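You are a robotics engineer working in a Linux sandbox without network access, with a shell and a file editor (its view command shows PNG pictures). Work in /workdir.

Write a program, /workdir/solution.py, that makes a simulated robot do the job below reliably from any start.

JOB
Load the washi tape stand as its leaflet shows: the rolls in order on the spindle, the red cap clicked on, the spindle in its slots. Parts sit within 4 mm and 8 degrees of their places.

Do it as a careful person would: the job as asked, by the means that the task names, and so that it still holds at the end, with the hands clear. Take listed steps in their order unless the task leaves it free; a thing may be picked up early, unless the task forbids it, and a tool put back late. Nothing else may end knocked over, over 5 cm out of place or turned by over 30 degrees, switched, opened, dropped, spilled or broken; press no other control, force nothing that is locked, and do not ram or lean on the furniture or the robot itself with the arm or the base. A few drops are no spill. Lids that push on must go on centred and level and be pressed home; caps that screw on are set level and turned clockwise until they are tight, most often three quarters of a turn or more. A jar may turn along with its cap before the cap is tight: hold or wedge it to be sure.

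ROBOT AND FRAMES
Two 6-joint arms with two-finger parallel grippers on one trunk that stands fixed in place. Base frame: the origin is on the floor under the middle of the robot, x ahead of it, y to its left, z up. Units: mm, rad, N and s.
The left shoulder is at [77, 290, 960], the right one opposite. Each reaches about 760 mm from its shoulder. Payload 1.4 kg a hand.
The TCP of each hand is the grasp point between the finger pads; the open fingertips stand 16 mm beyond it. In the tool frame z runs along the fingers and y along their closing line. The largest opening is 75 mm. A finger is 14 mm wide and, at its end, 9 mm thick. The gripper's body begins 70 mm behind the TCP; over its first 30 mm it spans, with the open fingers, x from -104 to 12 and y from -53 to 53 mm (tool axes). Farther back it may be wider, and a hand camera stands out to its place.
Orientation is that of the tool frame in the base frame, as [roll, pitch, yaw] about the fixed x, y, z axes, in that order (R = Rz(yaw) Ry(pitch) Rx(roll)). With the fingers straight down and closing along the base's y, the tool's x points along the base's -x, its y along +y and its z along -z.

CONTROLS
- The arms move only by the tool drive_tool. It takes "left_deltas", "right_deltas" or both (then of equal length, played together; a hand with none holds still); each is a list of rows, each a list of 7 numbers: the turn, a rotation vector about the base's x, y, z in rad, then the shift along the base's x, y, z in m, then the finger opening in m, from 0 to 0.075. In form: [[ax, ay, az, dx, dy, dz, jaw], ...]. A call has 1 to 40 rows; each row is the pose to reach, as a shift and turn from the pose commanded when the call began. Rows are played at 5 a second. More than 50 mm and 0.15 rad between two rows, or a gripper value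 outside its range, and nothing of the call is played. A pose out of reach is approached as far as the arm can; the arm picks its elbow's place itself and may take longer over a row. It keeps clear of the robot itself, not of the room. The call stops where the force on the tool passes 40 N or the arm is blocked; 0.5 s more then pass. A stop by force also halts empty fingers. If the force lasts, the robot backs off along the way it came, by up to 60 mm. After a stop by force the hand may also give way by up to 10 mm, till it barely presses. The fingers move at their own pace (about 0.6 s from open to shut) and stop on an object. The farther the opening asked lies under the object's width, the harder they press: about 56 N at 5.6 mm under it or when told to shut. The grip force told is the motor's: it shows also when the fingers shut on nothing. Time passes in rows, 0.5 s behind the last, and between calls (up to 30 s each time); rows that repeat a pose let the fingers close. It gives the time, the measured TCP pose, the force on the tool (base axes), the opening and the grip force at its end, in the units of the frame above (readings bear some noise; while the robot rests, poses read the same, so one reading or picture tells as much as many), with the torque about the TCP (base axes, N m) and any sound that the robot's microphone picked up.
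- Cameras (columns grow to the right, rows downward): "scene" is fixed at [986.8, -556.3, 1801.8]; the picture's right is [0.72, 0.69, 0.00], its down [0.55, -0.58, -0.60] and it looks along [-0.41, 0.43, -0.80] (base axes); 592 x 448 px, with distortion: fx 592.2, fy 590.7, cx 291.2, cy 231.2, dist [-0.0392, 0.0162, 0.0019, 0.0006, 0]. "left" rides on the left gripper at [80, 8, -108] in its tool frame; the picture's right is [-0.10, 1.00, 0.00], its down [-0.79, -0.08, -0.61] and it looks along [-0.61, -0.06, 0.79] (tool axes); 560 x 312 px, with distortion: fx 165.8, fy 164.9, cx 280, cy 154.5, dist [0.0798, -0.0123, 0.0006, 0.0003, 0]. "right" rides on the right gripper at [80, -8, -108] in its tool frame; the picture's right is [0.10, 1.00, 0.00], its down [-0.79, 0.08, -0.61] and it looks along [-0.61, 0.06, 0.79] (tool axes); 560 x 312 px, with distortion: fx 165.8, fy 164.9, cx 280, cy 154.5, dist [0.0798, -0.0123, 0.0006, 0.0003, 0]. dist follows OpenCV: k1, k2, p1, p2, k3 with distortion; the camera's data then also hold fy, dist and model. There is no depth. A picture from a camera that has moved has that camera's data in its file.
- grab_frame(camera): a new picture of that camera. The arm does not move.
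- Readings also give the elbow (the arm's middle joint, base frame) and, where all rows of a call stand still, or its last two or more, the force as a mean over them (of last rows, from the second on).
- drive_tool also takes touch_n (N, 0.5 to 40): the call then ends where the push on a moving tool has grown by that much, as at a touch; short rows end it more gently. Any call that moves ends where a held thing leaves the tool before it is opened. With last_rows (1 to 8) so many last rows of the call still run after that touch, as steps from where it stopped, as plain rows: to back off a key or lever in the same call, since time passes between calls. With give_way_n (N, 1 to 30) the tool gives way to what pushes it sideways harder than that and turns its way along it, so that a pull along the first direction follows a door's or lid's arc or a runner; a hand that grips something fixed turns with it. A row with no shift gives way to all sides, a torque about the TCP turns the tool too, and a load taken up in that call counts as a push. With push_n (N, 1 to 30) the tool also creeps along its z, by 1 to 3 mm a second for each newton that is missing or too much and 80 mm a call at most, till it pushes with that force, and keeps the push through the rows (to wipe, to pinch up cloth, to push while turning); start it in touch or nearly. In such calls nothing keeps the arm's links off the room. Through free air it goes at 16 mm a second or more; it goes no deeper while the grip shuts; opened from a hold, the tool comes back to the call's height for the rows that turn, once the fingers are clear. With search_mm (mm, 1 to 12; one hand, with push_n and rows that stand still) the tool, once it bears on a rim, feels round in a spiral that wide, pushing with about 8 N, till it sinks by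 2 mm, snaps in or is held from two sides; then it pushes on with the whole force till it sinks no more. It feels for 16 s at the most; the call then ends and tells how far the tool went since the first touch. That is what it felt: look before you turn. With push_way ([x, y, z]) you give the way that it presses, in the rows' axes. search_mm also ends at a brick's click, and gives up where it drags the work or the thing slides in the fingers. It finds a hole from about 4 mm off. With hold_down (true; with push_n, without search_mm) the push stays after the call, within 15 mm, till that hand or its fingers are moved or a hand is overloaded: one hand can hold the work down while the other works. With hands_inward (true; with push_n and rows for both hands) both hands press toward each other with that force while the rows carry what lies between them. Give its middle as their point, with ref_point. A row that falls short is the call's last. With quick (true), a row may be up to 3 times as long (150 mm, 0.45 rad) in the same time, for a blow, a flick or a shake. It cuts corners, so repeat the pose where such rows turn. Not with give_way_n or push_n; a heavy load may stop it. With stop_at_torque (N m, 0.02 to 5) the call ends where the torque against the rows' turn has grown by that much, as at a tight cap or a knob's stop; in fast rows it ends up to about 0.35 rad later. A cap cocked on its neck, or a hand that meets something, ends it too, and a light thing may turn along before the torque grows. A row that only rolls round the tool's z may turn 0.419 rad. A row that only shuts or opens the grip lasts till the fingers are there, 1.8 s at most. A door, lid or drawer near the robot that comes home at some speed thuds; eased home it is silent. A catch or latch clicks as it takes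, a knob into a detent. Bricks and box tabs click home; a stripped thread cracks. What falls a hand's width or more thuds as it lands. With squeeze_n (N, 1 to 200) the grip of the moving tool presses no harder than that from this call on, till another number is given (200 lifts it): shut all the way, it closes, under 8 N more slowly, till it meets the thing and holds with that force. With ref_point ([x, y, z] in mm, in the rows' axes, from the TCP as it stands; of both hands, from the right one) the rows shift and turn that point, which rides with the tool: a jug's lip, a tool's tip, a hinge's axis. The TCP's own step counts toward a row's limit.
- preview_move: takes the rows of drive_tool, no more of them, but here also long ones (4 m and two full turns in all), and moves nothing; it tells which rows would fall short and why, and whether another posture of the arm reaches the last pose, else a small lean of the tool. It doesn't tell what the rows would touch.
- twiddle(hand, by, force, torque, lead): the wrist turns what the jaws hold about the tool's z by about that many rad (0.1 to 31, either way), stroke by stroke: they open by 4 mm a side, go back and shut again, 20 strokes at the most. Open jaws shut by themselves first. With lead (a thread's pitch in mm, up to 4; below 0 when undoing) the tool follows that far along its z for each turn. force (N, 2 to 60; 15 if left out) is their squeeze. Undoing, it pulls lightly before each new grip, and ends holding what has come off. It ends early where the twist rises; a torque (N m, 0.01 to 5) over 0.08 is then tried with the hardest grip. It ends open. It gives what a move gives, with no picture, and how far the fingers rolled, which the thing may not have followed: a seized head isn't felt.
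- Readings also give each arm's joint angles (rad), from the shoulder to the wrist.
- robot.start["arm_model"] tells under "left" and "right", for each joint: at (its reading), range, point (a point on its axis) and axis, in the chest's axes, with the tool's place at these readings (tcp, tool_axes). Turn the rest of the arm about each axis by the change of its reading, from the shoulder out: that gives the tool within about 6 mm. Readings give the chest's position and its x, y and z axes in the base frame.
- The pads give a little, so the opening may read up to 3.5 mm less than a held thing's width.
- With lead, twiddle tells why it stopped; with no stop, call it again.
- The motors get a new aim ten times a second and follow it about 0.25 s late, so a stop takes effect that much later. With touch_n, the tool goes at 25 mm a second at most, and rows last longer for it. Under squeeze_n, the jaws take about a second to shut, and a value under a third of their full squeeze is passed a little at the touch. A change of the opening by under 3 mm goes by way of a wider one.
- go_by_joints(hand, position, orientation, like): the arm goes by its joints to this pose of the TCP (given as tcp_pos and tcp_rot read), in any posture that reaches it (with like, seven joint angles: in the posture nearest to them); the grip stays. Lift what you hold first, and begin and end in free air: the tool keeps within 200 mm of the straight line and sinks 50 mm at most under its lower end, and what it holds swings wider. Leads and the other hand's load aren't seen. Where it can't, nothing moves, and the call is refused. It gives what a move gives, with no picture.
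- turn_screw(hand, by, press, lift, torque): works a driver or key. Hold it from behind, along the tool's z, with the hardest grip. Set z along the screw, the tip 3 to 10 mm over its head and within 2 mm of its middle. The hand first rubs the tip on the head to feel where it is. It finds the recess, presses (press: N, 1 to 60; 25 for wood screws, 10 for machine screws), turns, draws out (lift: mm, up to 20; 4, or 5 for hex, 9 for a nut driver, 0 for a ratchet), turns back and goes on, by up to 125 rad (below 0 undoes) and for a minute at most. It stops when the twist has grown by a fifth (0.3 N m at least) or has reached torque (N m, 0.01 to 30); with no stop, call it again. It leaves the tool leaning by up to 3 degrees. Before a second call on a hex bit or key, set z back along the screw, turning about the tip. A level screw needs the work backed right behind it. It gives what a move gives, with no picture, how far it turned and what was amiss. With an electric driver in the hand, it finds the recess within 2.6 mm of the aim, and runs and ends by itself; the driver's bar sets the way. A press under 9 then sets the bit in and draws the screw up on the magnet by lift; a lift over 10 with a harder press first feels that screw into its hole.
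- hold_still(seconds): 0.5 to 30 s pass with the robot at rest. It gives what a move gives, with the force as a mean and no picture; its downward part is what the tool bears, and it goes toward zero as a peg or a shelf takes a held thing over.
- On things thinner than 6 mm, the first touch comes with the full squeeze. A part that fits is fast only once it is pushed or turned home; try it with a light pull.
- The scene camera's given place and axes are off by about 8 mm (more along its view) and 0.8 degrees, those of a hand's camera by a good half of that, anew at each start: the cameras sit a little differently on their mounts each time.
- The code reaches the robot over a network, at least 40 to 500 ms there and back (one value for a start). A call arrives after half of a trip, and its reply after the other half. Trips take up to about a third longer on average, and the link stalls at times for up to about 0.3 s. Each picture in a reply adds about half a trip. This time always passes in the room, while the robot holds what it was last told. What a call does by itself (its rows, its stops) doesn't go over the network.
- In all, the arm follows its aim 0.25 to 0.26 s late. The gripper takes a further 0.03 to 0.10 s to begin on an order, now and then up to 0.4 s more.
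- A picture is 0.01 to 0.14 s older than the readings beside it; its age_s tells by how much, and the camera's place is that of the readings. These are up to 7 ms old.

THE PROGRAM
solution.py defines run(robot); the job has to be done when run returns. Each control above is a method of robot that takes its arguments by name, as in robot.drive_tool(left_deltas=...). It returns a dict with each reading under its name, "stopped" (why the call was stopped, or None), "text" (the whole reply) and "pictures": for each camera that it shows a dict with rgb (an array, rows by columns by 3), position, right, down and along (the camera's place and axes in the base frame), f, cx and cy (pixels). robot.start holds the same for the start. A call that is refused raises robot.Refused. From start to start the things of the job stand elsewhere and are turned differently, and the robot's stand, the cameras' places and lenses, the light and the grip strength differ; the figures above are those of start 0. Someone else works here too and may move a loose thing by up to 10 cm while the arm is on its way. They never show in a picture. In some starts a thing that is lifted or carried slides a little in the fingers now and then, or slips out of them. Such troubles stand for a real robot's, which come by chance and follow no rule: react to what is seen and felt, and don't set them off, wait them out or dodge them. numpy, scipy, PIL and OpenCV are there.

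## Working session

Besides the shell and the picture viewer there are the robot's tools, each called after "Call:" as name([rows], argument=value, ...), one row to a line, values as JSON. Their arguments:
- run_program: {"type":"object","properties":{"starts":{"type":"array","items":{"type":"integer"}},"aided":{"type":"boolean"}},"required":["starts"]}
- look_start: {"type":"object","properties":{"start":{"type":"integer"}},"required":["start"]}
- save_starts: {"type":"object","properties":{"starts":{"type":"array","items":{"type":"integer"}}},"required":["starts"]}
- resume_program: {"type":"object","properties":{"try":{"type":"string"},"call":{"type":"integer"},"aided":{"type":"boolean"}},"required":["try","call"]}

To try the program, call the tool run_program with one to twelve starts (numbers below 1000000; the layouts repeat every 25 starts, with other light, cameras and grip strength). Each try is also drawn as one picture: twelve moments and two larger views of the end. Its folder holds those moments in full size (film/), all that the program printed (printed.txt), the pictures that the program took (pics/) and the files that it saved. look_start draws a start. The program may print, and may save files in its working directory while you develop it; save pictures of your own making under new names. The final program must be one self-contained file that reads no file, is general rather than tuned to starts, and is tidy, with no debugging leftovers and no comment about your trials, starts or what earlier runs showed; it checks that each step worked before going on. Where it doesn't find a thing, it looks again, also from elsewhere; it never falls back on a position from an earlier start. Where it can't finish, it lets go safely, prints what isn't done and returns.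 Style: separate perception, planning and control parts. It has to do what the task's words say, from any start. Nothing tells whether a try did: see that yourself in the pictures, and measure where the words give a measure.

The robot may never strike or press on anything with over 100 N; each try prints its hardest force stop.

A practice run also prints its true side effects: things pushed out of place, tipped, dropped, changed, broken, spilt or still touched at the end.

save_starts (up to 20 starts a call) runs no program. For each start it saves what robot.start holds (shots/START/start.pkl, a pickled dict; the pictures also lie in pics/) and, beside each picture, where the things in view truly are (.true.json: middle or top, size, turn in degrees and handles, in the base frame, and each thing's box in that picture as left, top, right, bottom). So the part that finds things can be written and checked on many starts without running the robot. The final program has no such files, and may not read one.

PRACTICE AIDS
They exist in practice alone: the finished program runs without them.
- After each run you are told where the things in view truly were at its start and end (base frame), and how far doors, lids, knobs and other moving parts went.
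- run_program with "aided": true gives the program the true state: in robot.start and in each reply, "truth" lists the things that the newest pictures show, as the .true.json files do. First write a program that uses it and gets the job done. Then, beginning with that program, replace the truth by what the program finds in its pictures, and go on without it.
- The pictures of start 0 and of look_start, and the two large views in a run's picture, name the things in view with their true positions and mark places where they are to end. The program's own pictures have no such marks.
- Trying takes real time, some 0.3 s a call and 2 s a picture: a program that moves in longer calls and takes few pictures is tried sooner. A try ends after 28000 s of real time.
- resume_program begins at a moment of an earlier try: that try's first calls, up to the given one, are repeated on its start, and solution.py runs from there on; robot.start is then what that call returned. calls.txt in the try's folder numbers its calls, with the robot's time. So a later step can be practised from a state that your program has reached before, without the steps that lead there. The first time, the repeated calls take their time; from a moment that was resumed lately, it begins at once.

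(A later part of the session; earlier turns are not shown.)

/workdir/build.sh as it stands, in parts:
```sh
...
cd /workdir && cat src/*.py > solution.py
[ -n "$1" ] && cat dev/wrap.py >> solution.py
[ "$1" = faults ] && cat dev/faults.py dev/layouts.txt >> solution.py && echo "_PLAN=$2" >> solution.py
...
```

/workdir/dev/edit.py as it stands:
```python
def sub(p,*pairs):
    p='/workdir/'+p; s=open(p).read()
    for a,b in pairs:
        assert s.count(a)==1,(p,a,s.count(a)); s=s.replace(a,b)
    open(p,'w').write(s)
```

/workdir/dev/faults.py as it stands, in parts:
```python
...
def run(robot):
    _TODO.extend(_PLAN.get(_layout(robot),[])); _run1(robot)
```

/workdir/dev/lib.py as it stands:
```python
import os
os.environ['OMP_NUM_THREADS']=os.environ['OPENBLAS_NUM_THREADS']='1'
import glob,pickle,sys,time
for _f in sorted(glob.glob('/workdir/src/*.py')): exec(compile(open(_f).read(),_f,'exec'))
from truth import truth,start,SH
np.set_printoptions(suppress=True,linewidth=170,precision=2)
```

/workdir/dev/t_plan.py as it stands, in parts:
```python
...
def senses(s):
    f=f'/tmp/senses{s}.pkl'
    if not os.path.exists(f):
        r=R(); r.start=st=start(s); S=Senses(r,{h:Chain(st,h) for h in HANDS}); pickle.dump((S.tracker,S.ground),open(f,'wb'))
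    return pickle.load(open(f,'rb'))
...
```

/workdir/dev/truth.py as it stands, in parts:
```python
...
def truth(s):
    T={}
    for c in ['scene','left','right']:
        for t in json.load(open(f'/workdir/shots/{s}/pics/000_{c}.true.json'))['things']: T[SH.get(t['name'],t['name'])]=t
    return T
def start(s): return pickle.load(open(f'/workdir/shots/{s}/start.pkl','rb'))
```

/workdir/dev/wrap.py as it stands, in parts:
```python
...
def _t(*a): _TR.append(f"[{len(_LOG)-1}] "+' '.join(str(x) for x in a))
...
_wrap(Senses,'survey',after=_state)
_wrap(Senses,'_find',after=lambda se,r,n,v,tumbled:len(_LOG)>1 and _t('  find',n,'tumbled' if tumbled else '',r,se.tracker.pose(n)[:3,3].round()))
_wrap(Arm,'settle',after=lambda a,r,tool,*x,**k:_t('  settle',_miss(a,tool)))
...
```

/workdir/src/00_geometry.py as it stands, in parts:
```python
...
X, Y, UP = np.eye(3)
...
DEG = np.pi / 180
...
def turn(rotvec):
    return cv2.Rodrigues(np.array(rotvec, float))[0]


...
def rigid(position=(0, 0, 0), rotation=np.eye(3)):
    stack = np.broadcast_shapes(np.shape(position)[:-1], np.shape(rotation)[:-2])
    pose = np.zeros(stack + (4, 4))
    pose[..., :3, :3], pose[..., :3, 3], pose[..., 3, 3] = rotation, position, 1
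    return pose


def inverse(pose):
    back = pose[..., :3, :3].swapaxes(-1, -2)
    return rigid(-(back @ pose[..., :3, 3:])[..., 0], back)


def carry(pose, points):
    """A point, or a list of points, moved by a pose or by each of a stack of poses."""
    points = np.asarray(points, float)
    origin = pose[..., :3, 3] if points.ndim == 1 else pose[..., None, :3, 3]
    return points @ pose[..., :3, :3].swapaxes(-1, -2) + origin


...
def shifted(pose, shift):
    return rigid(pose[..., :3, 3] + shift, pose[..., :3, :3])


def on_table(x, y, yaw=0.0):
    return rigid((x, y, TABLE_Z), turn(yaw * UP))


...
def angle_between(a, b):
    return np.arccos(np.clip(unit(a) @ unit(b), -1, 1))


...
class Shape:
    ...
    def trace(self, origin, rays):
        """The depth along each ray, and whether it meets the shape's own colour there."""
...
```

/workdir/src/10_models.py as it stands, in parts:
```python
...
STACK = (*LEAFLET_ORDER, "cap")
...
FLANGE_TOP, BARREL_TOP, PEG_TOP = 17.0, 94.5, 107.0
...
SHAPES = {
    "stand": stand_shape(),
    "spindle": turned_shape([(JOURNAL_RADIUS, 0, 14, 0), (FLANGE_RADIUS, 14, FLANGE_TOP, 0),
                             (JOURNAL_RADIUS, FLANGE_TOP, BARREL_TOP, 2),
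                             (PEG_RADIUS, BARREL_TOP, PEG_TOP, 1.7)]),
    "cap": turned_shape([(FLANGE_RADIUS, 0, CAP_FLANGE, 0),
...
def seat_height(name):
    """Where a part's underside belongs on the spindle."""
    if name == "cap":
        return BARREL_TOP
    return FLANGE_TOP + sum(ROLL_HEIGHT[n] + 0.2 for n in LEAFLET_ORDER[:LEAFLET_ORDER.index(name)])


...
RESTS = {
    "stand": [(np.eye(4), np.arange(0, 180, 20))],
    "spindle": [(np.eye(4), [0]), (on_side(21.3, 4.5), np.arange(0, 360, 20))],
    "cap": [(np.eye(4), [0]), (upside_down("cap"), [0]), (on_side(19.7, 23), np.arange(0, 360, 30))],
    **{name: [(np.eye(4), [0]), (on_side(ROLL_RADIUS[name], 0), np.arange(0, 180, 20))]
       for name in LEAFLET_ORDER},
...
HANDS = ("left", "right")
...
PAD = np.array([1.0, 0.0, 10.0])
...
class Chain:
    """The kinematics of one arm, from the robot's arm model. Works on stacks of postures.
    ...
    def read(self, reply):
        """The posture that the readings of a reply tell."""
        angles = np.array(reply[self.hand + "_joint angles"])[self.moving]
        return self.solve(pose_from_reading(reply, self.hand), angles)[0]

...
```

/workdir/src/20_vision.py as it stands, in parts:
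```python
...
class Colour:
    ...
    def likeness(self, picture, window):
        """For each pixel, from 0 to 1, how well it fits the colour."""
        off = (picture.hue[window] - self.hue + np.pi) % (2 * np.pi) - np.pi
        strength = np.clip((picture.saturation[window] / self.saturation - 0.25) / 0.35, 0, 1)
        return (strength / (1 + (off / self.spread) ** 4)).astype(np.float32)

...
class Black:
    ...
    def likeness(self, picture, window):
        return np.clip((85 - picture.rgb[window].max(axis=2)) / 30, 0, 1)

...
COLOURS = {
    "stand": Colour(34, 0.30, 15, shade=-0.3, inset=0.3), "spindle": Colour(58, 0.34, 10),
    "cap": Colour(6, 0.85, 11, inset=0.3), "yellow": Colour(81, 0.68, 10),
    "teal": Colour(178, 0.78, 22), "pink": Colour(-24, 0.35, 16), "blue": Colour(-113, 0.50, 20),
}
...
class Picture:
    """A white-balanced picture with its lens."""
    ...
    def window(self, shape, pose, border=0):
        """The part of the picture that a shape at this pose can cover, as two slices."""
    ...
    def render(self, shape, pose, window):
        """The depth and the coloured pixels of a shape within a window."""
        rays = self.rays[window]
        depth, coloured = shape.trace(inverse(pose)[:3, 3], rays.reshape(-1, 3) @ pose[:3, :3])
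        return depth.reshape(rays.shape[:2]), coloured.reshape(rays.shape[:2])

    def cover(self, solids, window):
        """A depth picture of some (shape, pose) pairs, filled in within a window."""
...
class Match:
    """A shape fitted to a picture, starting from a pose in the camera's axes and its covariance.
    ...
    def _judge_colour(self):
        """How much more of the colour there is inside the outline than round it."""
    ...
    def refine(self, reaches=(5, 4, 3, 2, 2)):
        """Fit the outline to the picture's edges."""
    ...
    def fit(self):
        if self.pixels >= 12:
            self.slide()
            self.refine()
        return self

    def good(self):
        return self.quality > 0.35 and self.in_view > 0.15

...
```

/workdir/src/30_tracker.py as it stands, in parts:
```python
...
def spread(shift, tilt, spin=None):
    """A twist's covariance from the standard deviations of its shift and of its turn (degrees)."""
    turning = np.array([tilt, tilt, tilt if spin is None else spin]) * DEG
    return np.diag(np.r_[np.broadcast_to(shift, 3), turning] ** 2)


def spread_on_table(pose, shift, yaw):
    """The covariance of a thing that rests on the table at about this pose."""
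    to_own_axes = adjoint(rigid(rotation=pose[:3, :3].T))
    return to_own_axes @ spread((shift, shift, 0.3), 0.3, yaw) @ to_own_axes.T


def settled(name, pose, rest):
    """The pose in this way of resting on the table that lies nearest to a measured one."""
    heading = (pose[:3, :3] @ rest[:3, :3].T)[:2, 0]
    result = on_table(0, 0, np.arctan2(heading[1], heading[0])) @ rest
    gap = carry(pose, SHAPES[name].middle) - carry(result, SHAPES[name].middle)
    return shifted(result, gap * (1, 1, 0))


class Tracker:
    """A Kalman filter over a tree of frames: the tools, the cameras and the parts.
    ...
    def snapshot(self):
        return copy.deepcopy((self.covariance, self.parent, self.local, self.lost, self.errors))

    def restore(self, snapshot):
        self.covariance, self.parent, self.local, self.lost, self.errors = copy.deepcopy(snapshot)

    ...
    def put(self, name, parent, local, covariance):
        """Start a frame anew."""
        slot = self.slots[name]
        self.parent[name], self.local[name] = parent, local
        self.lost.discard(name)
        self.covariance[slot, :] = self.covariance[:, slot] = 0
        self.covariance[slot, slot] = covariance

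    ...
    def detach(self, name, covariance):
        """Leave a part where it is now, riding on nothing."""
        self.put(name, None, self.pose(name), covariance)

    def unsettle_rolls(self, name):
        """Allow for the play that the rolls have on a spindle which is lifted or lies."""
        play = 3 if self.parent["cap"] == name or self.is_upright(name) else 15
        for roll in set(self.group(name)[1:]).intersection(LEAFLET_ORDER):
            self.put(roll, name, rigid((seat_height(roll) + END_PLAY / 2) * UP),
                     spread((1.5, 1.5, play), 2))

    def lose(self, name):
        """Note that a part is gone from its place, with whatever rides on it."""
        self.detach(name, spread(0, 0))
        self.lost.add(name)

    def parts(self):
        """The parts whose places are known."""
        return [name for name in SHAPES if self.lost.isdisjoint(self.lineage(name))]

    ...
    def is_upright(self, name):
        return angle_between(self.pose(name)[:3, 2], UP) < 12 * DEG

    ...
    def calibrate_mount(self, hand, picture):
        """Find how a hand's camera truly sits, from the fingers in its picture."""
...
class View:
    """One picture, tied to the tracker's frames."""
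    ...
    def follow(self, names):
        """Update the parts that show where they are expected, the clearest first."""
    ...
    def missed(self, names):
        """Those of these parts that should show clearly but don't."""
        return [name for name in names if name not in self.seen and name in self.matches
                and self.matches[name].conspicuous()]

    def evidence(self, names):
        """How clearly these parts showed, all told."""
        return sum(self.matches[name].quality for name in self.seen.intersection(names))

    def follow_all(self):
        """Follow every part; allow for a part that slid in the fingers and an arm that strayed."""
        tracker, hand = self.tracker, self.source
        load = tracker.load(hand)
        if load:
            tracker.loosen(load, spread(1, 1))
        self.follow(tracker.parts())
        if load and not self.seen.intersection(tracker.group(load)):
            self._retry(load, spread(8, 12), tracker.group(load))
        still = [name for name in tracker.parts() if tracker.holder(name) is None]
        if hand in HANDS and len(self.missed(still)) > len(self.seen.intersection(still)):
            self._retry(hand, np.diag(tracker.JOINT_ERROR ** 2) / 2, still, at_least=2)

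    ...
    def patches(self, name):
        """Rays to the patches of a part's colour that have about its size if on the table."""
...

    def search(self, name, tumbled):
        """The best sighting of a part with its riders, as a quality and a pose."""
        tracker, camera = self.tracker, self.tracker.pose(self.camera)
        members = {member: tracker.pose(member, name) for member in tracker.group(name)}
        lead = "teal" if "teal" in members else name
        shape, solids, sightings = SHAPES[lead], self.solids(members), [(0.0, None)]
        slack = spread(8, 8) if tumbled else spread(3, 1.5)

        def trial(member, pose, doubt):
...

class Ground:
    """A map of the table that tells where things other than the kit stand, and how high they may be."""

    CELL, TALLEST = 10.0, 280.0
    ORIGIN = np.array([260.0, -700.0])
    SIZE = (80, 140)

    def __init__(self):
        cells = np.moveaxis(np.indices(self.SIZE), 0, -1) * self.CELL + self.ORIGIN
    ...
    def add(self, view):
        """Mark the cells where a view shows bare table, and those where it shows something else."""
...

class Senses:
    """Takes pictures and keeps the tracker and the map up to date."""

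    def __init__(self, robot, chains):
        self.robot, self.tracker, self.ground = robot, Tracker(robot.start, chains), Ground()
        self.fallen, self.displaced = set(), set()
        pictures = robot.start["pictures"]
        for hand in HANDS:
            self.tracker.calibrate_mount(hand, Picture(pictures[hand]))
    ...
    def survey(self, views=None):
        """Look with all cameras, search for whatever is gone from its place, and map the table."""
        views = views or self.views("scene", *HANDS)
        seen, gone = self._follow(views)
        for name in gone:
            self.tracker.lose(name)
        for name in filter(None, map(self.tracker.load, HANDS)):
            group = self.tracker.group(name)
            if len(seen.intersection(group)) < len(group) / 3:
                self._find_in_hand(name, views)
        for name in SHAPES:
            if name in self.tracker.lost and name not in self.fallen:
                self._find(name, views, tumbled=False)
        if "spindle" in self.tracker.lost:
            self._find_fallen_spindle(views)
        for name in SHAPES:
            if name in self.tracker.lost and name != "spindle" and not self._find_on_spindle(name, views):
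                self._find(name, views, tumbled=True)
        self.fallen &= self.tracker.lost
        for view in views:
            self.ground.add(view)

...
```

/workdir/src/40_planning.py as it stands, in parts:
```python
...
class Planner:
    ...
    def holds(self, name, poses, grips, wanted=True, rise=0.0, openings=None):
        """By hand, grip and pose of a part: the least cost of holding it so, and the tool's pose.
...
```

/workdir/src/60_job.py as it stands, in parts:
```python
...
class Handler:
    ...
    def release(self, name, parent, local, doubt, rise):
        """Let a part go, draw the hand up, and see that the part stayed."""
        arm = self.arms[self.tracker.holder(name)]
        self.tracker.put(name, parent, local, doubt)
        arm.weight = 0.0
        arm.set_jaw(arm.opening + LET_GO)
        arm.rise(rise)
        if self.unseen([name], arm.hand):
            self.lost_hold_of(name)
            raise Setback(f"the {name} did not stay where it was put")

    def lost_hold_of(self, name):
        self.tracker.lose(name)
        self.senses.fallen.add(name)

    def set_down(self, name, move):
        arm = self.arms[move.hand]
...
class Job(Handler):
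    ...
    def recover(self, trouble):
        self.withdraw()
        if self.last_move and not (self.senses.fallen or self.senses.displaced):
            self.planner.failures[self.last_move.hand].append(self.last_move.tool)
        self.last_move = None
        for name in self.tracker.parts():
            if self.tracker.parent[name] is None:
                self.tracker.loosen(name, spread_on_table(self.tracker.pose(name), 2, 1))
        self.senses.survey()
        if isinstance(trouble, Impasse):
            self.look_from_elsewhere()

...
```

```bash
cd /workdir && python3 - <<'E'
import re
p='src/30_tracker.py'; s=open(p).read()
a=s.index('    def search(self, name, tumbled):'); b=s.index('class Ground:')
s=s[:a]+'''    def sightings(self, name, rests):
        """Where a part with its riders may lie in one of these ways: qualities, poses and ways."""
        tracker, camera = self.tracker, self.tracker.pose(self.camera)
        members = tracker.group(name)
        lead = "teal" if "teal" in members else name
        shape, local, solids = SHAPES[lead], tracker.pose(lead, name), self.solids(members)
        riders = [(SHAPES[member], tracker.pose(member, lead)) for member in members if member != lead]
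        for ray, (rest, headings) in itertools.product(self.patches(lead), rests):
            for heading in headings:
                pose = on_table(0, 0, heading * DEG) @ rest @ local
                middle = carry(pose, shape.middle) - camera[:3, 3]
                pose = shifted(pose, ray * middle[2] / ray[2] - middle)
                doubt = spread_on_table(pose, 0.2 * shape.radius, 10) + spread(5, 4)
                seen = inverse(camera) @ pose
                match = Match(self.picture, shape, COLOURS[lead], seen, doubt,
                              solids + [(rider, seen @ place) for rider, place in riders])
                if match.in_view > 0.3 / len(members) and match.slide() > 0.2 and match.refine().good():
                    yield match.quality, camera @ match.pose @ inverse(local), rest


'''+s[b:]
a=s.index('    def evidence(self, names):'); b=s.index('    def follow_all(self):')
s=s[:a]+'''    def evidence(self, names):
        """How strongly the picture speaks for these parts being where they are put, or against it."""
        matches = [(self.matches[name], name in self.seen) for name in names]
        return sum(min(1, 0.4 + match.in_view) * max(-0.2, match.quality * seen - 0.5)
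                   for match, seen in matches if match.in_view > 0.15)

'''+s[b:]
a=s.index('class Senses:')
s=s[:a]+'''class Guess:
    """A pose that a part may have in a frame. The less likely, the greater its handicap."""

    def __init__(self, parent, pose, doubt, handicap=0.0, view=None):
        self.parent, self.pose, self.doubt, self.handicap, self.view = parent, pose, doubt, handicap, view
        self.evidence = self.quality = 0.0


class Senses:
    """Takes pictures and keeps the tracker and the map up to date."""

    def __init__(self, robot, chains):
        self.robot, self.tracker, self.ground = robot, Tracker(robot.start, chains), Ground()
        self.displaced = set()
        pictures = robot.start["pictures"]
        for hand in HANDS:
            self.tracker.calibrate_mount(hand, Picture(pictures[hand]))
        self.survey([View(self.tracker, source, pictures[source]) for source in ("scene", *HANDS)])

    def views(self, *sources):
        return [View(self.tracker, source, self.robot.grab_frame(camera=source)["pictures"][source])
                for source in sources]

    def look(self, *sources):
        """The parts that new pictures show in their places. Those seen elsewhere are displaced."""
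        views = self.views(*sources)
        seen, gone = self._follow(views)
        self.displaced = set()
        for name in gone:
            before = self.tracker.pose(name)
            if self._find(name, views):
                seen.add(name)
                after = self.tracker.pose(name)
                if (name == "stand" or np.linalg.norm((after - before)[:3, 3]) > 8
                        or angle_between(after[:3, 2], before[:3, 2]) > 20 * DEG):
                    self.displaced.add(name)
        return seen

    def survey(self, views=None):
        """Look with all cameras, search for whatever is gone from its place, and map the table."""
        tracker, views = self.tracker, views or self.views("scene", *HANDS)
        seen, gone = self._follow(views)
        for name in gone:
            tracker.lose(name)
        for name in filter(None, map(tracker.load, HANDS)):
            if sum(view.evidence(tracker.group(name)) for view in views) < 0.15:
                self._choose(name, views, self._guesses_in_hand(name))
        for name in SHAPES:
            if name in tracker.lost and name == "spindle":
                self._find_spindle(views)
            elif name in tracker.lost:
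                self._find(name, views)
        for view in views:
            self.ground.add(view)

    def _follow(self, views):
        """The parts that the views show in their places, and the loose ones that seem gone."""
        tracker = self.tracker
        for view in views:
            view.follow_all()
        seen = set().union(*(view.seen for view in views))
        loose = [name for name in tracker.parts() if tracker.parent[name] is None]
        return seen, [name for name in loose if not seen.intersection(tracker.group(name))
                      and any(view.missed(tracker.group(name)) for view in views)]

    def _try(self, name, views, guess):
        """Put a part where it is guessed to be, and note what the views say to that."""
        tracker, group = self.tracker, self.tracker.group(name)
        tracker.put(name, guess.parent, guess.pose, guess.doubt)
        tracker.unsettle_rolls(name)
        for view in sorted(views, key=lambda view: view is not guess.view):
            view.follow(group)
        guess.evidence = sum(view.evidence(group) for view in views) - guess.handicap
        guess.quality = max(view.evidence(group) for view in views)

    def _choose(self, name, views, *batches):
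        """Put a part at the guess that the views bear out best; a sure one spares the later
        batches of guesses. Tells whether any was borne out."""
        before, tried = self.tracker.snapshot(), []
        for batch in batches:
            for guess in list(batch):
                self._try(name, views, guess)
                self.tracker.restore(before)
                tried += [guess] * (guess.evidence > 0.15)
            if any(guess.quality > 0.38 for guess in tried):
                break
        if tried:
            self._try(name, views, max(tried, key=lambda guess: guess.evidence))
        return bool(tried)

    def _guesses_on_table(self, name, views, rests, usual):
        """From the best sightings: the part flat on the table, or else propped up by something."""
        sightings = [(*sighting, view) for view in views for sighting in view.sightings(name, rests)]
        for _, pose, rest, view in sorted(sightings, key=lambda s: -s[0])[:4 if usual else 14]:
            flat = settled(name, pose, rest)
            yield Guess(None, flat, spread_on_table(flat, 20, 10), 0 if usual else 0.05, view)
            if not usual:
                yield Guess(None, pose, spread(12, 10), 0.25, view)

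    def _guesses_on_spindle(self, name):
        """The next part in the order may have fallen onto the spindle, to its seat or not."""
        if "spindle" in self.tracker.parts() and (*STACK, None)[len(self.tracker.group("spindle")) - 1] == name:
            for height in np.arange(seat_height(name), PEG_TOP + 6, 12):
                yield Guess("spindle", rigid(height * UP), spread(4, 8), 0.1)

    def _guesses_in_hand(self, name):
        """A held part may have slid along its axis or swung between the pads."""
        hand = self.tracker.parent[name]
        held = self.tracker.pose(name, hand)
        slides = carry(inverse(held), PAD)[2] - np.arange(8, 2 * SHAPES[name].middle[2], 16)
        for slide, angle in itertools.product(slides, range(-100, 101, 25)):
            swung = rigid(PAD, turn(angle * DEG * Y)) @ rigid(-PAD)
            yield Guess(hand, swung @ held @ rigid(slide * UP), spread(6, 10))

    def _find(self, name, views):
        """Search the views for a part that no hand holds. Tells whether it was found."""
        tracker = self.tracker
        unusual = itertools.chain(self._guesses_on_table(name, views, RESTS[name], False),
                                  self._guesses_on_spindle(name))
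        found = self._choose(name, views, self._guesses_on_table(name, views, RESTS[name][:1], True), unusual)
        if found and tracker.parent[name] and (
                name == "cap" or tracker.pose(name, "spindle")[2, 3] > seat_height(name) + 5):
            tracker.detach(name, spread(3, 3))
        return found

    def _find_spindle(self, views):
        """Search for the spindle with ever fewer parts on it: they may have come off as it fell."""
        tracker, intact = self.tracker, self.tracker.snapshot()
        while not self._find("spindle", views):
            if len(tracker.group("spindle")) == 1:
                tracker.restore(intact)
                return
            tracker.lose(tracker.group("spindle")[-1])
        for name in tracker.group("spindle")[:0:-1]:
            before, place = tracker.snapshot(), tracker.pose(name)[:3, 3]
            if (any(name in view.seen for view in views) or not self._find(name, views)
                    or np.linalg.norm(tracker.pose(name)[:3, 3] - place) < 30):
                tracker.restore(before)
                return
'''
open(p,'w').write(s)
import sys; sys.path.insert(0,'dev')
from edit import sub
sub('src/60_job.py',
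('''    def lost_hold_of(self, name):
        self.tracker.lose(name)
        self.senses.fallen.add(name)

''',''),
('not (self.senses.fallen or self.senses.displaced)','not (self.tracker.lost or self.senses.displaced)'))
s=open('src/60_job.py').read().replace('self.lost_hold_of(','self.tracker.lose('); open('src/60_job.py','w').write(s)
sub('dev/wrap.py',("lambda se,r,n,v,tumbled:len(_LOG)>1 and _t('  find',n,'tumbled' if tumbled else '',r,se.tracker.pose(n)[:3,3].round()))",
 "lambda se,r,n,v:len(_LOG)>1 and _t('  find',n,r,se.tracker.pose(n)[:3,3].round(),'tilt',round(angle_between(se.tracker.pose(n)[:3,2],UP)/DEG)))"))
E
cd dev; ls; cat truth.py; sed -n 1,40p t_stock.py
```

```text
a.png
a.txt
b.png
b.txt
calib0.py
calib1.py
calib2.py
calib3.py
calib4.py
calib5.py
coarse.pkl
col.py
edit.py
err1.py
err2.py
err3.py
exp_base.py
faults.py
fine.pkl
fing0.py
fing1.py
kin.py
layouts.txt
lib.py
m0.png
m12.png
m18.png
m6.png
mont2.py
montage.py
replay.py
runlog.py
shapes_dev.py
show.py
states.py
t1.py
t_basis.py
t_bias.py
t_cap.py
t_case.py
t_drop.py
t_err.py
t_gap.py
t_joint.py
t_lag.py
t_lag2.py
t_lag3.py
t_land.py
t_model.py
t_moved.py
t_plan.py
t_probe.py
t_reach.py
t_search.py
t_shift.py
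t_stiff.py
t_stock.py
t_track.py
t_why.py
tr.sh
truth.py
wrap.py
z.png
import json, pickle, numpy as np
SH={'tape stand':'stand','tape spindle':'spindle','yellow washi tape roll':'yellow','teal washi tape roll':'teal','pink washi tape roll':'pink','blue washi tape roll':'blue','spindle cap':'cap','tape stand leaflet':'leaflet'}
def truth(s):
    T={}
    for c in ['scene','left','right']:
        for t in json.load(open(f'/workdir/shots/{s}/pics/000_{c}.true.json'))['things']: T[SH.get(t['name'],t['name'])]=t
    return T
def start(s): return pickle.load(open(f'/workdir/shots/{s}/start.pkl','rb'))
from lib import *
class R: pass
for s in map(int,sys.argv[1:]):
    r=R(); r.start=st=start(s); T=truth(s); t0=time.time()
    S=Senses(r,{h:Chain(st,h) for h in HANDS}); tr=S.tracker
    e=np.array([tr.pose(n)[:2,3]-T[n]['centre'][:2] for n in tr.parts()])
    print(s,len(tr.parts()),'err %.1f'%np.abs(e).max(),'%.1fs'%(time.time()-t0),[n for n in tr.parts() if not tr.is_upright(n)],flush=True)
    pickle.dump((S.tracker,S.ground),open(f'/tmp/senses{s}.pkl','wb'))
```

```bash
cd /workdir/dev && (python3 t_stock.py $(seq 0 14) > /tmp/s1.txt & python3 t_stock.py $(seq 15 29) > /tmp/s2.txt; wait); cat /tmp/s1.txt /tmp/s2.txt
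```

```text
Traceback (most recent call last):
  File "/workdir/dev/t_stock.py", line 5, in <module>
    S=Senses(r,{h:Chain(st,h) for h in HANDS}); tr=S.tracker
  File "/workdir/src/30_tracker.py", line 384, in __init__
    self.survey([View(self.tracker, source, pictures[source]) for source in ("scene", *HANDS)])
    ~~~~~~~~~~~^^^^^^^^^^^^^^^^^^^^^^^^^^^^^^^^^^^^^^^^^^^^^^^^^^^^^^^^^^^^^^^^^^^^^^^^^^^^^^^^
  File "/workdir/src/30_tracker.py", line 418, in survey
    self._find(name, views)
    ~~~~~~~~~~^^^^^^^^^^^^^
  File "/workdir/src/30_tracker.py", line 486, in _find
    found = self._choose(name, views, self._guesses_on_table(name, views, RESTS[name][:1], True), unusual)
  File "/workdir/src/30_tracker.py", line 450, in _choose
    tried += [guess] * (guess.evidence > 0.15)
             ~~~~~~~~^~~~~~~~~~~~~~~~~~~~~~~~~
TypeError: can't multiply sequence by non-int of type 'numpy.bool'
Traceback (most recent call last):
  File "/workdir/dev/t_stock.py", line 5, in <module>
    S=Senses(r,{h:Chain(st,h) for h in HANDS}); tr=S.tracker
  File "/workdir/src/30_tracker.py", line 384, in __init__
    self.survey([View(self.tracker, source, pictures[source]) for source in ("scene", *HANDS)])
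    ~~~~~~~~~~~^^^^^^^^^^^^^^^^^^^^^^^^^^^^^^^^^^^^^^^^^^^^^^^^^^^^^^^^^^^^^^^^^^^^^^^^^^^^^^^^
  File "/workdir/src/30_tracker.py", line 418, in survey
    self._find(name, views)
    ~~~~~~~~~~^^^^^^^^^^^^^
  File "/workdir/src/30_tracker.py", line 486, in _find
    found = self._choose(name, views, self._guesses_on_table(name, views, RESTS[name][:1], True), unusual)
  File "/workdir/src/30_tracker.py", line 450, in _choose
    tried += [guess] * (guess.evidence > 0.15)
             ~~~~~~~~^~~~~~~~~~~~~~~~~~~~~~~~~
TypeError: can't multiply sequence by non-int of type 'numpy.bool'
```

```bash
cd /workdir/dev && python3 - <<'E'
from edit import sub
sub('src/30_tracker.py',('''                tried += [guess] * (guess.evidence > 0.15)
''','''                if guess.evidence > 0.15:
                    tried.append(guess)
'''))
E
(python3 t_stock.py $(seq 0 14) > /tmp/s1.txt & python3 t_stock.py $(seq 15 29) > /tmp/s2.txt; wait); cat /tmp/s1.txt /tmp/s2.txt
```

```text
0 7 err 6.7 19.4s []
1 7 err 4.3 17.4s []
2 7 err 3.6 31.7s []
3 7 err 5.8 18.9s []
4 7 err 13.2 18.4s []
5 7 err 4.6 13.6s []
6 7 err 14.8 33.6s []
7 7 err 7.0 15.7s []
8 7 err 9.0 16.5s []
9 7 err 11.9 17.5s []
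10 7 err 8.5 18.4s []
11 7 err 7.1 25.8s []
12 7 err 3.7 16.3s []
13 7 err 8.9 16.8s []
14 7 err 3.2 26.9s []
15 7 err 9.5 16.3s []
16 7 err 3.5 18.4s []
17 7 err 7.3 17.9s []
18 7 err 1.6 17.2s []
19 7 err 5.7 30.3s []
20 7 err 6.8 22.7s []
21 7 err 5.4 17.9s []
22 7 err 12.8 21.8s []
23 7 err 9.7 23.1s []
24 7 err 4.4 15.7s []
25 7 err 3.0 18.8s []
26 7 err 2.6 16.1s []
27 6 err 1.7 21.0s []
28 7 err 5.3 17.2s []
29 7 err 5.5 23.2s []
```

```bash
cd /workdir/dev && cat > t1.py <<'E'
from lib import *
class R: pass
f=Senses._try
def g(self,name,views,guess):
    t0=time.time(); f(self,name,views,guess)
    print('  try',name,guess.view and guess.view.source,'h',guess.handicap,self.tracker.pose(name)[:3,3].round(),round(angle_between(self.tracker.pose(name)[:3,2],UP)/DEG),'ev %.2f'%guess.evidence,[f"{v.matches[name].quality:.2f}{'' if name in v.seen else '!'}/{v.matches[name].in_view:.1f}" for v in views],'%.1fs'%(time.time()-t0))
Senses._try=g
for s in map(int,sys.argv[1:]):
    r=R(); r.start=st=start(s); T=truth(s); t0=time.time()
    S=Senses(r,{h:Chain(st,h) for h in HANDS}); tr=S.tracker; print(tr.lost,{n:T[n]['centre'] for n in tr.lost},time.time()-t0)
E
python3 t1.py 27 | head -90
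```

```text
  try stand right h 0 [366. 217. 730.] 0 ev 0.06 ['0.44/1.0', '0.18!/1.0', '0.83/1.0'] 0.3s
  try stand right h 0 [366. 217. 730.] 0 ev 0.06 ['0.44/1.0', '0.18!/1.0', '0.83/1.0'] 0.3s
  try stand right h 0.05 [366. 217. 730.] 0 ev 0.01 ['0.44/1.0', '0.18!/1.0', '0.83/1.0'] 0.4s
  try stand right h 0.25 [369. 212. 732.] 1 ev -0.20 ['0.44/1.0', '0.18!/1.0', '0.82/1.0'] 0.4s
  try stand right h 0.05 [366. 217. 730.] 0 ev 0.01 ['0.44/1.0', '0.18!/1.0', '0.83/1.0'] 0.4s
  try stand right h 0.25 [369. 212. 732.] 1 ev -0.20 ['0.44/1.0', '0.18!/1.0', '0.82/1.0'] 0.5s
  try spindle scene h 0 [565. 157. 730.] 0 ev 0.74 ['0.90/1.0', '0.84/1.0', '0.00!/0.0'] 0.5s
  try spindle left h 0 [559. 159. 730.] 0 ev 0.74 ['0.90/1.0', '0.84/1.0', '0.00!/0.0'] 0.4s
  try spindle scene h 0 [565. 157. 730.] 0 ev 0.74 ['0.90/1.0', '0.84/1.0', '0.00!/0.0'] 0.4s
  try cap scene h 0 [423. 123. 730.] 0 ev 0.86 ['0.93/1.0', '0.50/1.0', '0.93/0.8'] 0.2s
  try cap right h 0 [423. 122. 730.] 0 ev 0.86 ['0.93/1.0', '0.50/1.0', '0.93/0.8'] 0.2s
  try cap right h 0 [423. 122. 730.] 0 ev 0.86 ['0.93/1.0', '0.50/1.0', '0.93/0.8'] 0.2s
  try yellow scene h 0 [ 348. -185.  730.] 0 ev 1.05 ['0.96/0.4', '0.90/1.0', '0.78/1.0'] 0.3s
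  try yellow left h 0 [ 348. -185.  730.] 0 ev 1.09 ['0.96/0.4', '0.91/1.0', '0.80/1.0'] 0.2s
  try yellow right h 0 [ 349. -184.  730.] 0 ev 1.06 ['0.95/0.4', '0.90/1.0', '0.78/1.0'] 0.2s
  try yellow right h 0 [ 390. -597.  730.] 0 ev 0.17 ['0.00!/0.0', '0.00!/0.0', '0.73/0.3'] 0.1s
  try yellow left h 0 [ 348. -185.  730.] 0 ev 1.09 ['0.96/0.4', '0.91/1.0', '0.80/1.0'] 0.2s
  try teal scene h 0 [358. -55. 730.] 0 ev 1.07 ['0.98/0.3', '0.92/1.0', '0.82/1.0'] 0.2s
  try teal left h 0 [358. -55. 730.] 0 ev 1.07 ['0.98/0.3', '0.91/1.0', '0.82/1.0'] 0.2s
  try teal right h 0 [358. -55. 730.] 0 ev 1.07 ['0.98/0.3', '0.91/1.0', '0.82/1.0'] 0.3s
  try teal scene h 0 [358. -55. 730.] 0 ev 1.07 ['0.98/0.3', '0.92/1.0', '0.82/1.0'] 0.3s
  try pink scene h 0 [358.  48. 730.] 0 ev 1.08 ['0.97/0.8', '0.82/1.0', '0.79/1.0'] 0.2s
  try pink right h 0 [358.  49. 730.] 0 ev 1.02 ['0.96/0.8', '0.77/1.0', '0.78/0.9'] 0.2s
  try pink left h 0 [358.  48. 730.] 0 ev 0.99 ['0.97/0.8', '0.72/1.0', '0.80/1.0'] 0.2s
  try pink scene h 0 [358.  48. 730.] 0 ev 1.08 ['0.97/0.8', '0.82/1.0', '0.79/1.0'] 0.2s
  try blue scene h 0 [477.  49. 730.] 0 ev 0.98 ['0.88/1.0', '0.79/1.0', '0.81/1.0'] 0.2s
  try blue right h 0 [477.  49. 730.] 0 ev 0.97 ['0.89/1.0', '0.79/1.0', '0.79/1.0'] 0.2s
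  try blue left h 0 [477.  49. 730.] 0 ev 0.99 ['0.89/1.0', '0.78/1.0', '0.82/1.0'] 0.2s
  try blue left h 0 [477.  49. 730.] 0 ev 0.99 ['0.89/1.0', '0.78/1.0', '0.82/1.0'] 0.2s
{'stand'} {'stand': [364.0, 209.0, 761.0]} 19.842742919921875
```

```bash
cd /workdir/dev && python3 - <<'E'
from edit import sub
sub('src/30_tracker.py',
('''        return sum(min(1, 0.4 + match.in_view) * max(-0.2, match.quality * seen - 0.5)
                   for match, seen in matches if match.in_view > 0.15)
''','''        return sum(max(-0.2 * match.in_view, seen * match.quality * min(1, 0.4 + match.in_view) - 0.5)
                   for match, seen in matches)
'''),
('''                if guess.evidence > 0.15:
''','''                if guess.quality > 0.15 and guess.evidence > -0.1:
'''),
('''        found = self._choose(name, views, self._guesses_on_table(name, views, RESTS[name][:1], True), unusual)
''','''        usual = [self._guesses_on_table(name, [view], RESTS[name][:1], True) for view in views]
        found = self._choose(name, views, *usual, unusual)
'''),
('[:4 if usual else 14]','[:2 if usual else 14]'))
E
cat > t1.py <<'E'
from lib import *
import cProfile,pstats
class R: pass
r=R(); r.start=st=start(int(sys.argv[1]))
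cProfile.run("S=Senses(r,{h:Chain(st,h) for h in HANDS})",'/tmp/p')
pstats.Stats('/tmp/p').sort_stats('cumtime').print_stats(22)
E
python3 t1.py 2 | tail -30 | cut -c1-150
```

```text
         3840546 function calls (3605154 primitive calls) in 29.868 seconds

   Ordered by: cumulative time
   List reduced from 421 to 22 due to restriction <22>

   ncalls  tottime  percall  cumtime  percall filename:lineno(function)
        1    0.000    0.000   29.868   29.868 {built-in method builtins.exec}
        1    0.000    0.000   29.868   29.868 <string>:1(<module>)
        1    0.005    0.005   29.865   29.865 /workdir/src/30_tracker.py:378(__init__)
        1    0.000    0.000   27.597   27.597 /workdir/src/30_tracker.py:405(survey)
        7    0.000    0.000   27.385    3.912 /workdir/src/30_tracker.py:482(_find)
        7    0.001    0.000   27.385    3.912 /workdir/src/30_tracker.py:442(_choose)
       51    0.002    0.000   14.595    0.286 /workdir/src/30_tracker.py:432(_try)
      156    0.006    0.000   14.550    0.093 /workdir/src/30_tracker.py:223(follow)
       57    0.002    0.000   12.763    0.224 /workdir/src/30_tracker.py:458(_guesses_on_table)
       54    0.035    0.001   12.745    0.236 /workdir/src/30_tracker.py:295(sightings)
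      208    0.197    0.001    9.900    0.048 /workdir/src/20_vision.py:273(refine)
     6910    1.023    0.000    9.602    0.001 /workdir/src/00_geometry.py:175(trace)
      153    0.004    0.000    9.174    0.060 /workdir/src/20_vision.py:308(fit)
    20286    7.249    0.000    8.411    0.000 /workdir/src/00_geometry.py:119(crossing)
     2742    0.125    0.000    7.779    0.003 /workdir/src/20_vision.py:117(render)
      497    0.025    0.000    7.096    0.014 /workdir/src/20_vision.py:197(__init__)
      475    0.173    0.000    6.648    0.014 /workdir/src/20_vision.py:235(slide)
     1042    0.571    0.001    5.473    0.005 /workdir/src/20_vision.py:142(outline)
      500    0.171    0.000    4.470    0.009 /workdir/src/20_vision.py:123(cover)
      153    0.005    0.000    3.805    0.025 /workdir/src/30_tracker.py:217(match)
    24301    0.726    0.000    3.433    0.000 /workdir/src/20_vision.py:91(project)
      705    0.111    0.000    3.183    0.005 /workdir/src/20_vision.py:217(_judge_colour)
```

```bash
cd /workdir/dev && sed -i 's/guess.quality > 0.38/guess.quality > 0.3/' ../src/30_tracker.py && cat > t_stock.py <<'E'
from lib import *
class R: pass
best={}
f=Senses._try
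def g(self,name,views,guess):
    f(self,name,views,guess); best[name]=(guess.quality+.5,guess.evidence)
Senses._try=g
for s in map(int,sys.argv[1:]):
    r=R(); r.start=st=start(s); T=truth(s); t0=time.time(); best.clear()
    S=Senses(r,{h:Chain(st,h) for h in HANDS}); tr=S.tracker
    e=np.array([tr.pose(n)[:2,3]-T[n]['centre'][:2] for n in tr.parts()])
    print(s,len(tr.parts()),'err %.1f'%np.abs(e).max(),'%.1fs'%(time.time()-t0),[n for n in tr.parts() if not tr.is_upright(n)],' '.join(f'{n[:2]}{q*100:.0f}/{e:.1f}' for n,(q,e) in best.items()),flush=True)
    pickle.dump((S.tracker,S.ground),open(f'/tmp/senses{s}.pkl','wb'))
E
(python3 t_stock.py $(seq 0 14) > /tmp/s1.txt & python3 t_stock.py $(seq 15 29) > /tmp/s2.txt; wait); cat /tmp/s1.txt /tmp/s2.txt
```

```text
0 7 err 6.6 10.9s [] st92/1.0 sp97/1.2 ca98/1.4 ye88/0.3 te95/0.9 pi100/1.4 bl96/1.1
1 7 err 3.1 9.6s [] st92/0.9 sp94/1.1 ca93/0.9 ye98/0.8 te98/1.2 pi99/0.8 bl98/1.2
2 7 err 3.7 8.4s [] st88/0.4 sp95/0.9 ca85/0.7 ye95/1.2 te98/1.3 pi99/1.2 bl96/1.1
3 7 err 6.2 9.5s [] st92/0.7 sp98/0.9 ca97/1.3 ye96/1.3 te98/1.2 pi98/1.3 bl98/1.3
4 7 err 14.2 9.3s [] st95/1.1 sp93/1.1 ca97/0.8 ye96/1.1 te98/1.4 pi93/0.7 bl96/0.9
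5 7 err 5.0 7.6s [] st88/0.4 sp89/1.1 ca97/1.3 ye90/0.7 te96/0.5 pi98/0.8 bl97/0.8
6 7 err 14.6 8.0s [] st86/0.7 sp96/1.4 ca96/0.9 ye85/0.5 te97/1.2 pi96/0.7 bl97/1.2
7 7 err 7.2 8.9s [] st90/0.4 sp94/1.2 ca97/1.1 ye96/1.3 te98/1.2 pi97/0.8 bl96/0.7
8 7 err 10.0 9.5s [] st88/0.4 sp97/1.3 ca97/1.2 ye98/0.6 te98/1.3 pi99/0.8 bl95/1.2
9 7 err 10.5 9.0s [] st90/1.0 sp97/1.3 ca98/1.2 ye92/0.5 te98/0.9 pi99/1.0 bl81/0.8
10 7 err 7.8 9.8s [] st92/0.8 sp98/1.4 ca97/1.3 ye93/0.5 te98/1.3 pi95/1.2 bl98/1.3
11 7 err 7.1 9.9s [] st80/0.8 sp95/1.2 ca98/1.4 ye96/0.7 te95/0.5 pi98/1.3 bl85/1.0
12 7 err 3.4 10.7s [] st91/0.9 sp97/1.3 ca99/1.4 ye97/0.6 te98/0.6 pi97/0.8 bl97/0.9
13 7 err 9.3 9.8s [] st89/1.0 sp87/0.7 ca93/1.0 ye97/0.7 te98/0.9 pi99/1.4 bl98/0.9
14 7 err 3.2 13.0s [] st86/0.8 sp94/0.9 ca98/1.3 ye92/1.2 te88/0.7 pi93/1.1 bl77/0.4
15 7 err 9.6 9.8s [] st93/0.6 sp98/0.8 ca97/1.3 ye95/0.8 te97/1.2 pi99/1.3 bl93/0.9
16 7 err 3.4 8.4s [] st90/1.0 sp97/1.3 ca99/1.4 ye97/1.3 te97/1.3 pi99/1.3 bl97/0.9
17 7 err 7.0 7.8s [] st92/0.8 sp96/1.3 ca98/1.3 ye97/1.2 te98/1.3 pi99/1.3 bl98/1.3
18 7 err 2.3 8.6s [] st91/1.0 sp98/0.9 ca97/1.3 ye97/1.1 te97/1.3 pi99/1.3 bl96/0.8
19 7 err 5.9 10.0s [] st87/0.7 sp97/1.3 ca97/0.9 ye97/0.9 te97/1.1 pi98/0.7 bl98/0.7
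20 7 err 6.2 19.2s [] st78/0.7 sp98/0.8 ca96/1.3 ye90/0.7 te91/1.1 pi99/1.2 bl90/0.8
21 7 err 5.6 6.5s [] st90/1.0 sp97/1.1 ca97/1.4 ye92/1.2 te97/1.3 pi92/1.0 bl94/0.7
22 7 err 13.2 9.5s [] st89/0.9 sp97/1.3 ca99/1.1 ye95/1.3 te98/1.4 pi99/1.3 bl98/0.8
23 7 err 9.3 10.4s [] st93/1.1 sp97/0.9 ca98/0.9 ye94/0.9 te97/1.2 pi97/0.8 bl87/0.9
24 7 err 4.1 8.9s [] st91/0.7 sp97/0.9 ca96/0.9 ye96/1.2 te94/1.3 pi95/1.1 bl92/0.8
25 7 err 3.3 9.6s [] st93/1.0 sp98/1.3 ca99/1.4 ye97/0.6 te97/0.9 pi98/1.4 bl98/1.2
26 7 err 3.8 10.4s [] st91/0.7 sp90/1.0 ca93/0.8 ye95/0.6 te98/0.8 pi98/0.6 bl97/1.0
27 7 err 3.9 11.5s [] st83/0.1 sp90/0.7 ca94/0.9 ye90/1.0 te91/1.0 pi93/1.0 bl89/0.9
28 7 err 8.2 9.3s [] st91/0.7 sp97/1.2 ca98/0.7 ye98/1.2 te99/1.4 pi99/1.2 bl98/0.8
29 7 err 8.5 8.7s [] st86/0.7 sp96/1.2 ca96/1.3 ye96/0.8 te98/1.4 pi99/1.0 bl98/1.2
```

```bash
cd /workdir/dev && cat > t1.py <<'E'
from t_plan import *
rows=[]
for s in (27,20,5,8):
    tr,g=senses(s); st=start(s); ims=[]
    for src in ('scene','left','right'):
        v=View(tr,src,st['pictures'][src]); m=v.match('stand').fit(); P=v.picture
        w=P.window(SHAPES['stand'],m.pose,10)
        if not P.rgb[w].size: ims.append(np.zeros((220,440,3),np.uint8)); continue
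        d,c=P.render(SHAPES['stand'],m.pose,w); ins=c&(m.cover[w]>d-2)
        if ins.sum(): print(s,src,'q %.2f colour %.2f'%(m.quality,m._judge_colour()),'hue',np.percentile(P.hue[w][ins]/DEG,[10,50,90]),'sat',np.percentile(P.saturation[w][ins],[10,50,90]),'rgb',np.median(P.rgb[w][ins],axis=0),'raw',np.median(np.asarray(st['pictures'][src]['rgb'])[w][ins],axis=0))
        a=cv2.resize(np.clip(P.rgb[w][...,::-1]*1.5,0,255).astype(np.uint8),(220,220)); b=cv2.resize((COLOURS['stand'].likeness(P,w)*255).astype(np.uint8),(220,220))
        ims.append(np.hstack([a,np.dstack([b]*3)]))
    rows.append(np.hstack(ims))
cv2.imwrite('/tmp/c.png',np.vstack(rows))
E
python3 t1.py
```

```text
27 scene q 0.43 colour 0.45 hue [ 7.98 18.11 38.36] sat [0.12 0.17 0.42] rgb [66.23 56.   53.33] raw [50. 42. 40.]
27 left q 0.17 colour 0.23 hue [-6.28  7.14 31.87] sat [0.07 0.11 0.25] rgb [76.64 68.57 68.6 ] raw [76. 68. 67.]
27 right q 0.82 colour 0.85 hue [24.36 35.73 42.24] sat [0.13 0.33 0.43] rgb [58.44 43.54 34.85] raw [56. 41. 31.]
20 scene q 0.78 colour 0.78 hue [21.98 30.17 41.59] sat [0.09 0.22 0.37] rgb [51.51 42.16 37.36] raw [49. 39. 33.]
20 left q 0.77 colour 0.77 hue [23.1  30.46 39.79] sat [0.06 0.19 0.28] rgb [57.81 48.92 45.81] raw [64. 53. 47.]
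20 right q 0.77 colour 0.77 hue [20.03 31.26 43.15] sat [0.13 0.23 0.46] rgb [53.41 42.62 36.26] raw [51. 38. 30.]
5 scene q 0.88 colour 0.88 hue [28.58 34.53 38.98] sat [0.12 0.33 0.4 ] rgb [50.8  38.46 31.73] raw [67. 50. 41.]
5 left q 0.54 colour 0.54 hue [13.07 22.32 33.32] sat [0.06 0.17 0.28] rgb [73.46 63.88 60.81] raw [87. 74. 70.]
5 right q 0.79 colour 0.79 hue [24.74 32.59 36.63] sat [0.06 0.24 0.31] rgb [58.64 46.09 39.13] raw [68. 53. 45.]
8 scene q 0.88 colour 0.89 hue [25.79 34.86 41.55] sat [0.16 0.34 0.43] rgb [51.29 38.71 31.14] raw [53. 40. 31.]
8 left q 0.16 colour 0.16 hue [-11.95   9.41  24.1 ] sat [0.04 0.11 0.19] rgb [69.91 62.94 62.45] raw [80. 75. 76.]
8 right q 0.59 colour 0.59 hue [10.25 24.78 38.7 ] sat [0.05 0.19 0.34] rgb [46.06 40.4  38.36] raw [36. 34. 33.]
```

View /tmp/c.png

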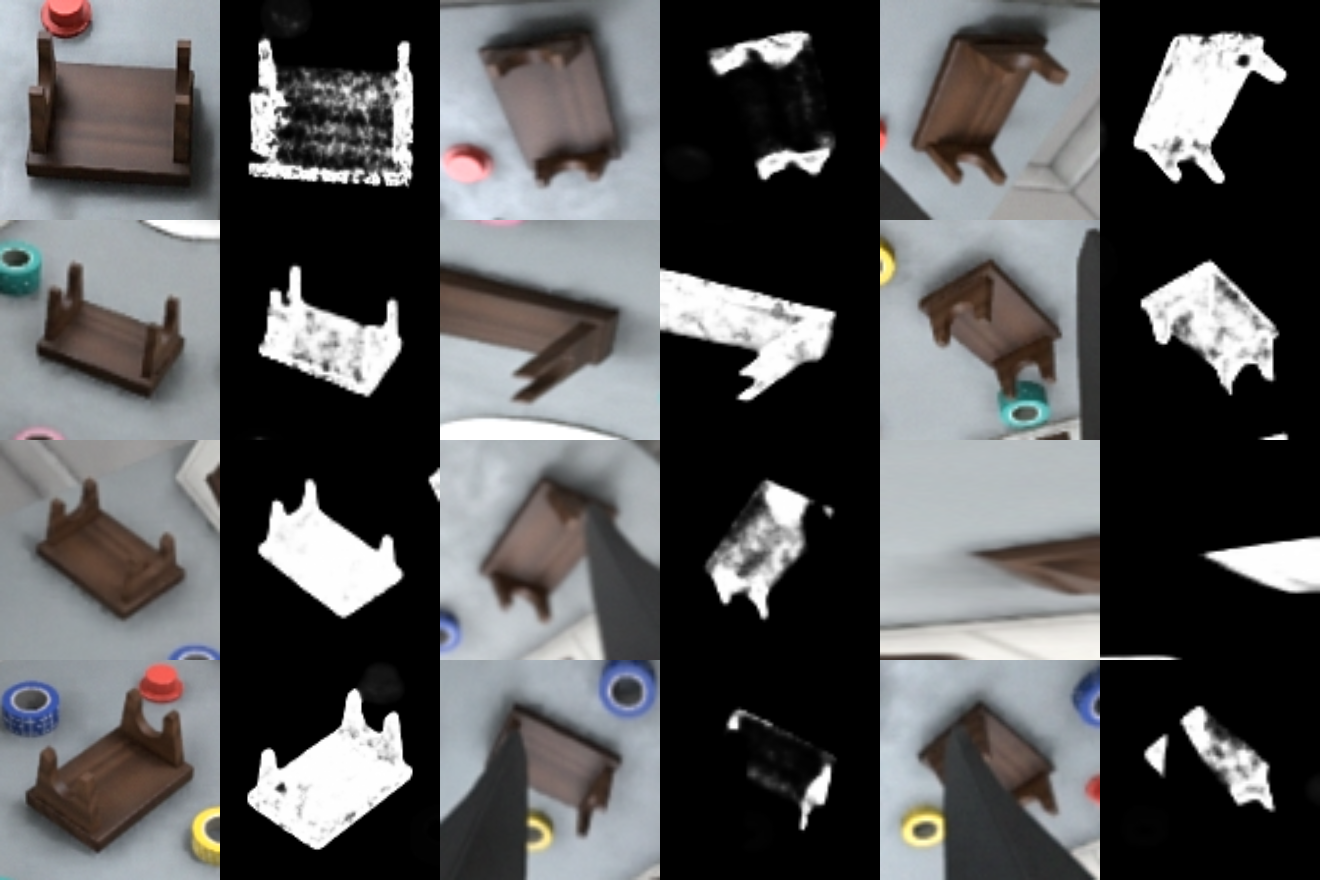

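```bash
cd /workdir/runs && python3 - <<'E'
import glob,re,collections,numpy as np
Q=collections.defaultdict(list)
for f in sorted(glob.glob('01[89]_*/trace.txt')+glob.glob('02[12]_*/trace.txt')):
    for l in open(f):
        m=re.match(r'\[(\d+)\]\s+look (\w+)\s+([^|]*)',l)
        if not m: continue
        for n,q,iv in re.findall(r'([a-z]{2})(\d+)(?:!([\d.]+))?',m[3]):
            if iv and float(iv)<0.5: continue
            Q[n,'scene' if m[2]=='scene' else 'hand'].append((int(q),bool(iv),f.split('/')[0],int(m[1])))
for k,v in sorted(Q.items()):
    q=np.array([x[0] for x in v]); miss=[x for x in v if x[1]]
    print(k,len(q),np.percentile(q,[1,5,25,50]).round(),'missed',len(miss),dict(collections.Counter(x[2][4:] for x in miss).most_common(6)))
E
```

```text
('bl', 'hand') 1270 [26. 39. 65. 83.] missed 31 {'start6': 13, 'start65': 4, 'start10': 3, 'start9': 2, 'start67': 2, 'start69': 2}
('bl', 'scene') 277 [37. 47. 68. 84.] missed 2 {'start50': 1, 'start53': 1}
('ca', 'hand') 1147 [50. 71. 88. 93.] missed 5 {'start1': 1, 'start14': 1, 'start62': 1, 'start65': 1, 'start70': 1}
('ca', 'scene') 222 [40. 56. 84. 91.] missed 1 {'start72': 1}
('pi', 'hand') 1043 [39. 57. 76. 89.] missed 3 {'start66': 1, 'start72': 1, 'start59': 1}
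('pi', 'scene') 278 [34. 45. 66. 84.] missed 4 {'start67': 2, 'start9': 1, 'start6': 1}
('sp', 'hand') 788 [36. 40. 55. 69.] missed 2 {'start45': 2}
('sp', 'scene') 228 [29. 35. 52. 64.] missed 8 {'start7': 7, 'start45': 1}
('st', 'hand') 1370 [33. 45. 66. 76.] missed 21 {'start45': 8, 'start6': 5, 'start50': 3, 'start11': 2, 'start9': 1, 'start67': 1}
('st', 'scene') 298 [40. 45. 72. 86.] missed 0 {}
('te', 'hand') 1227 [39. 57. 76. 87.] missed 8 {'start45': 5, 'start65': 2, 'start9': 1}
('te', 'scene') 275 [ 2. 39. 74. 81.] missed 13 {'start45': 11, 'start6': 1, 'start49': 1}
('ye', 'hand') 1047 [36. 43. 62. 78.] missed 4 {'start2': 1, 'start67': 1, 'start45': 1, 'start49': 1}
('ye', 'scene') 298 [36. 42. 61. 77.] missed 2 {'start6': 1, 'start71': 1}
```

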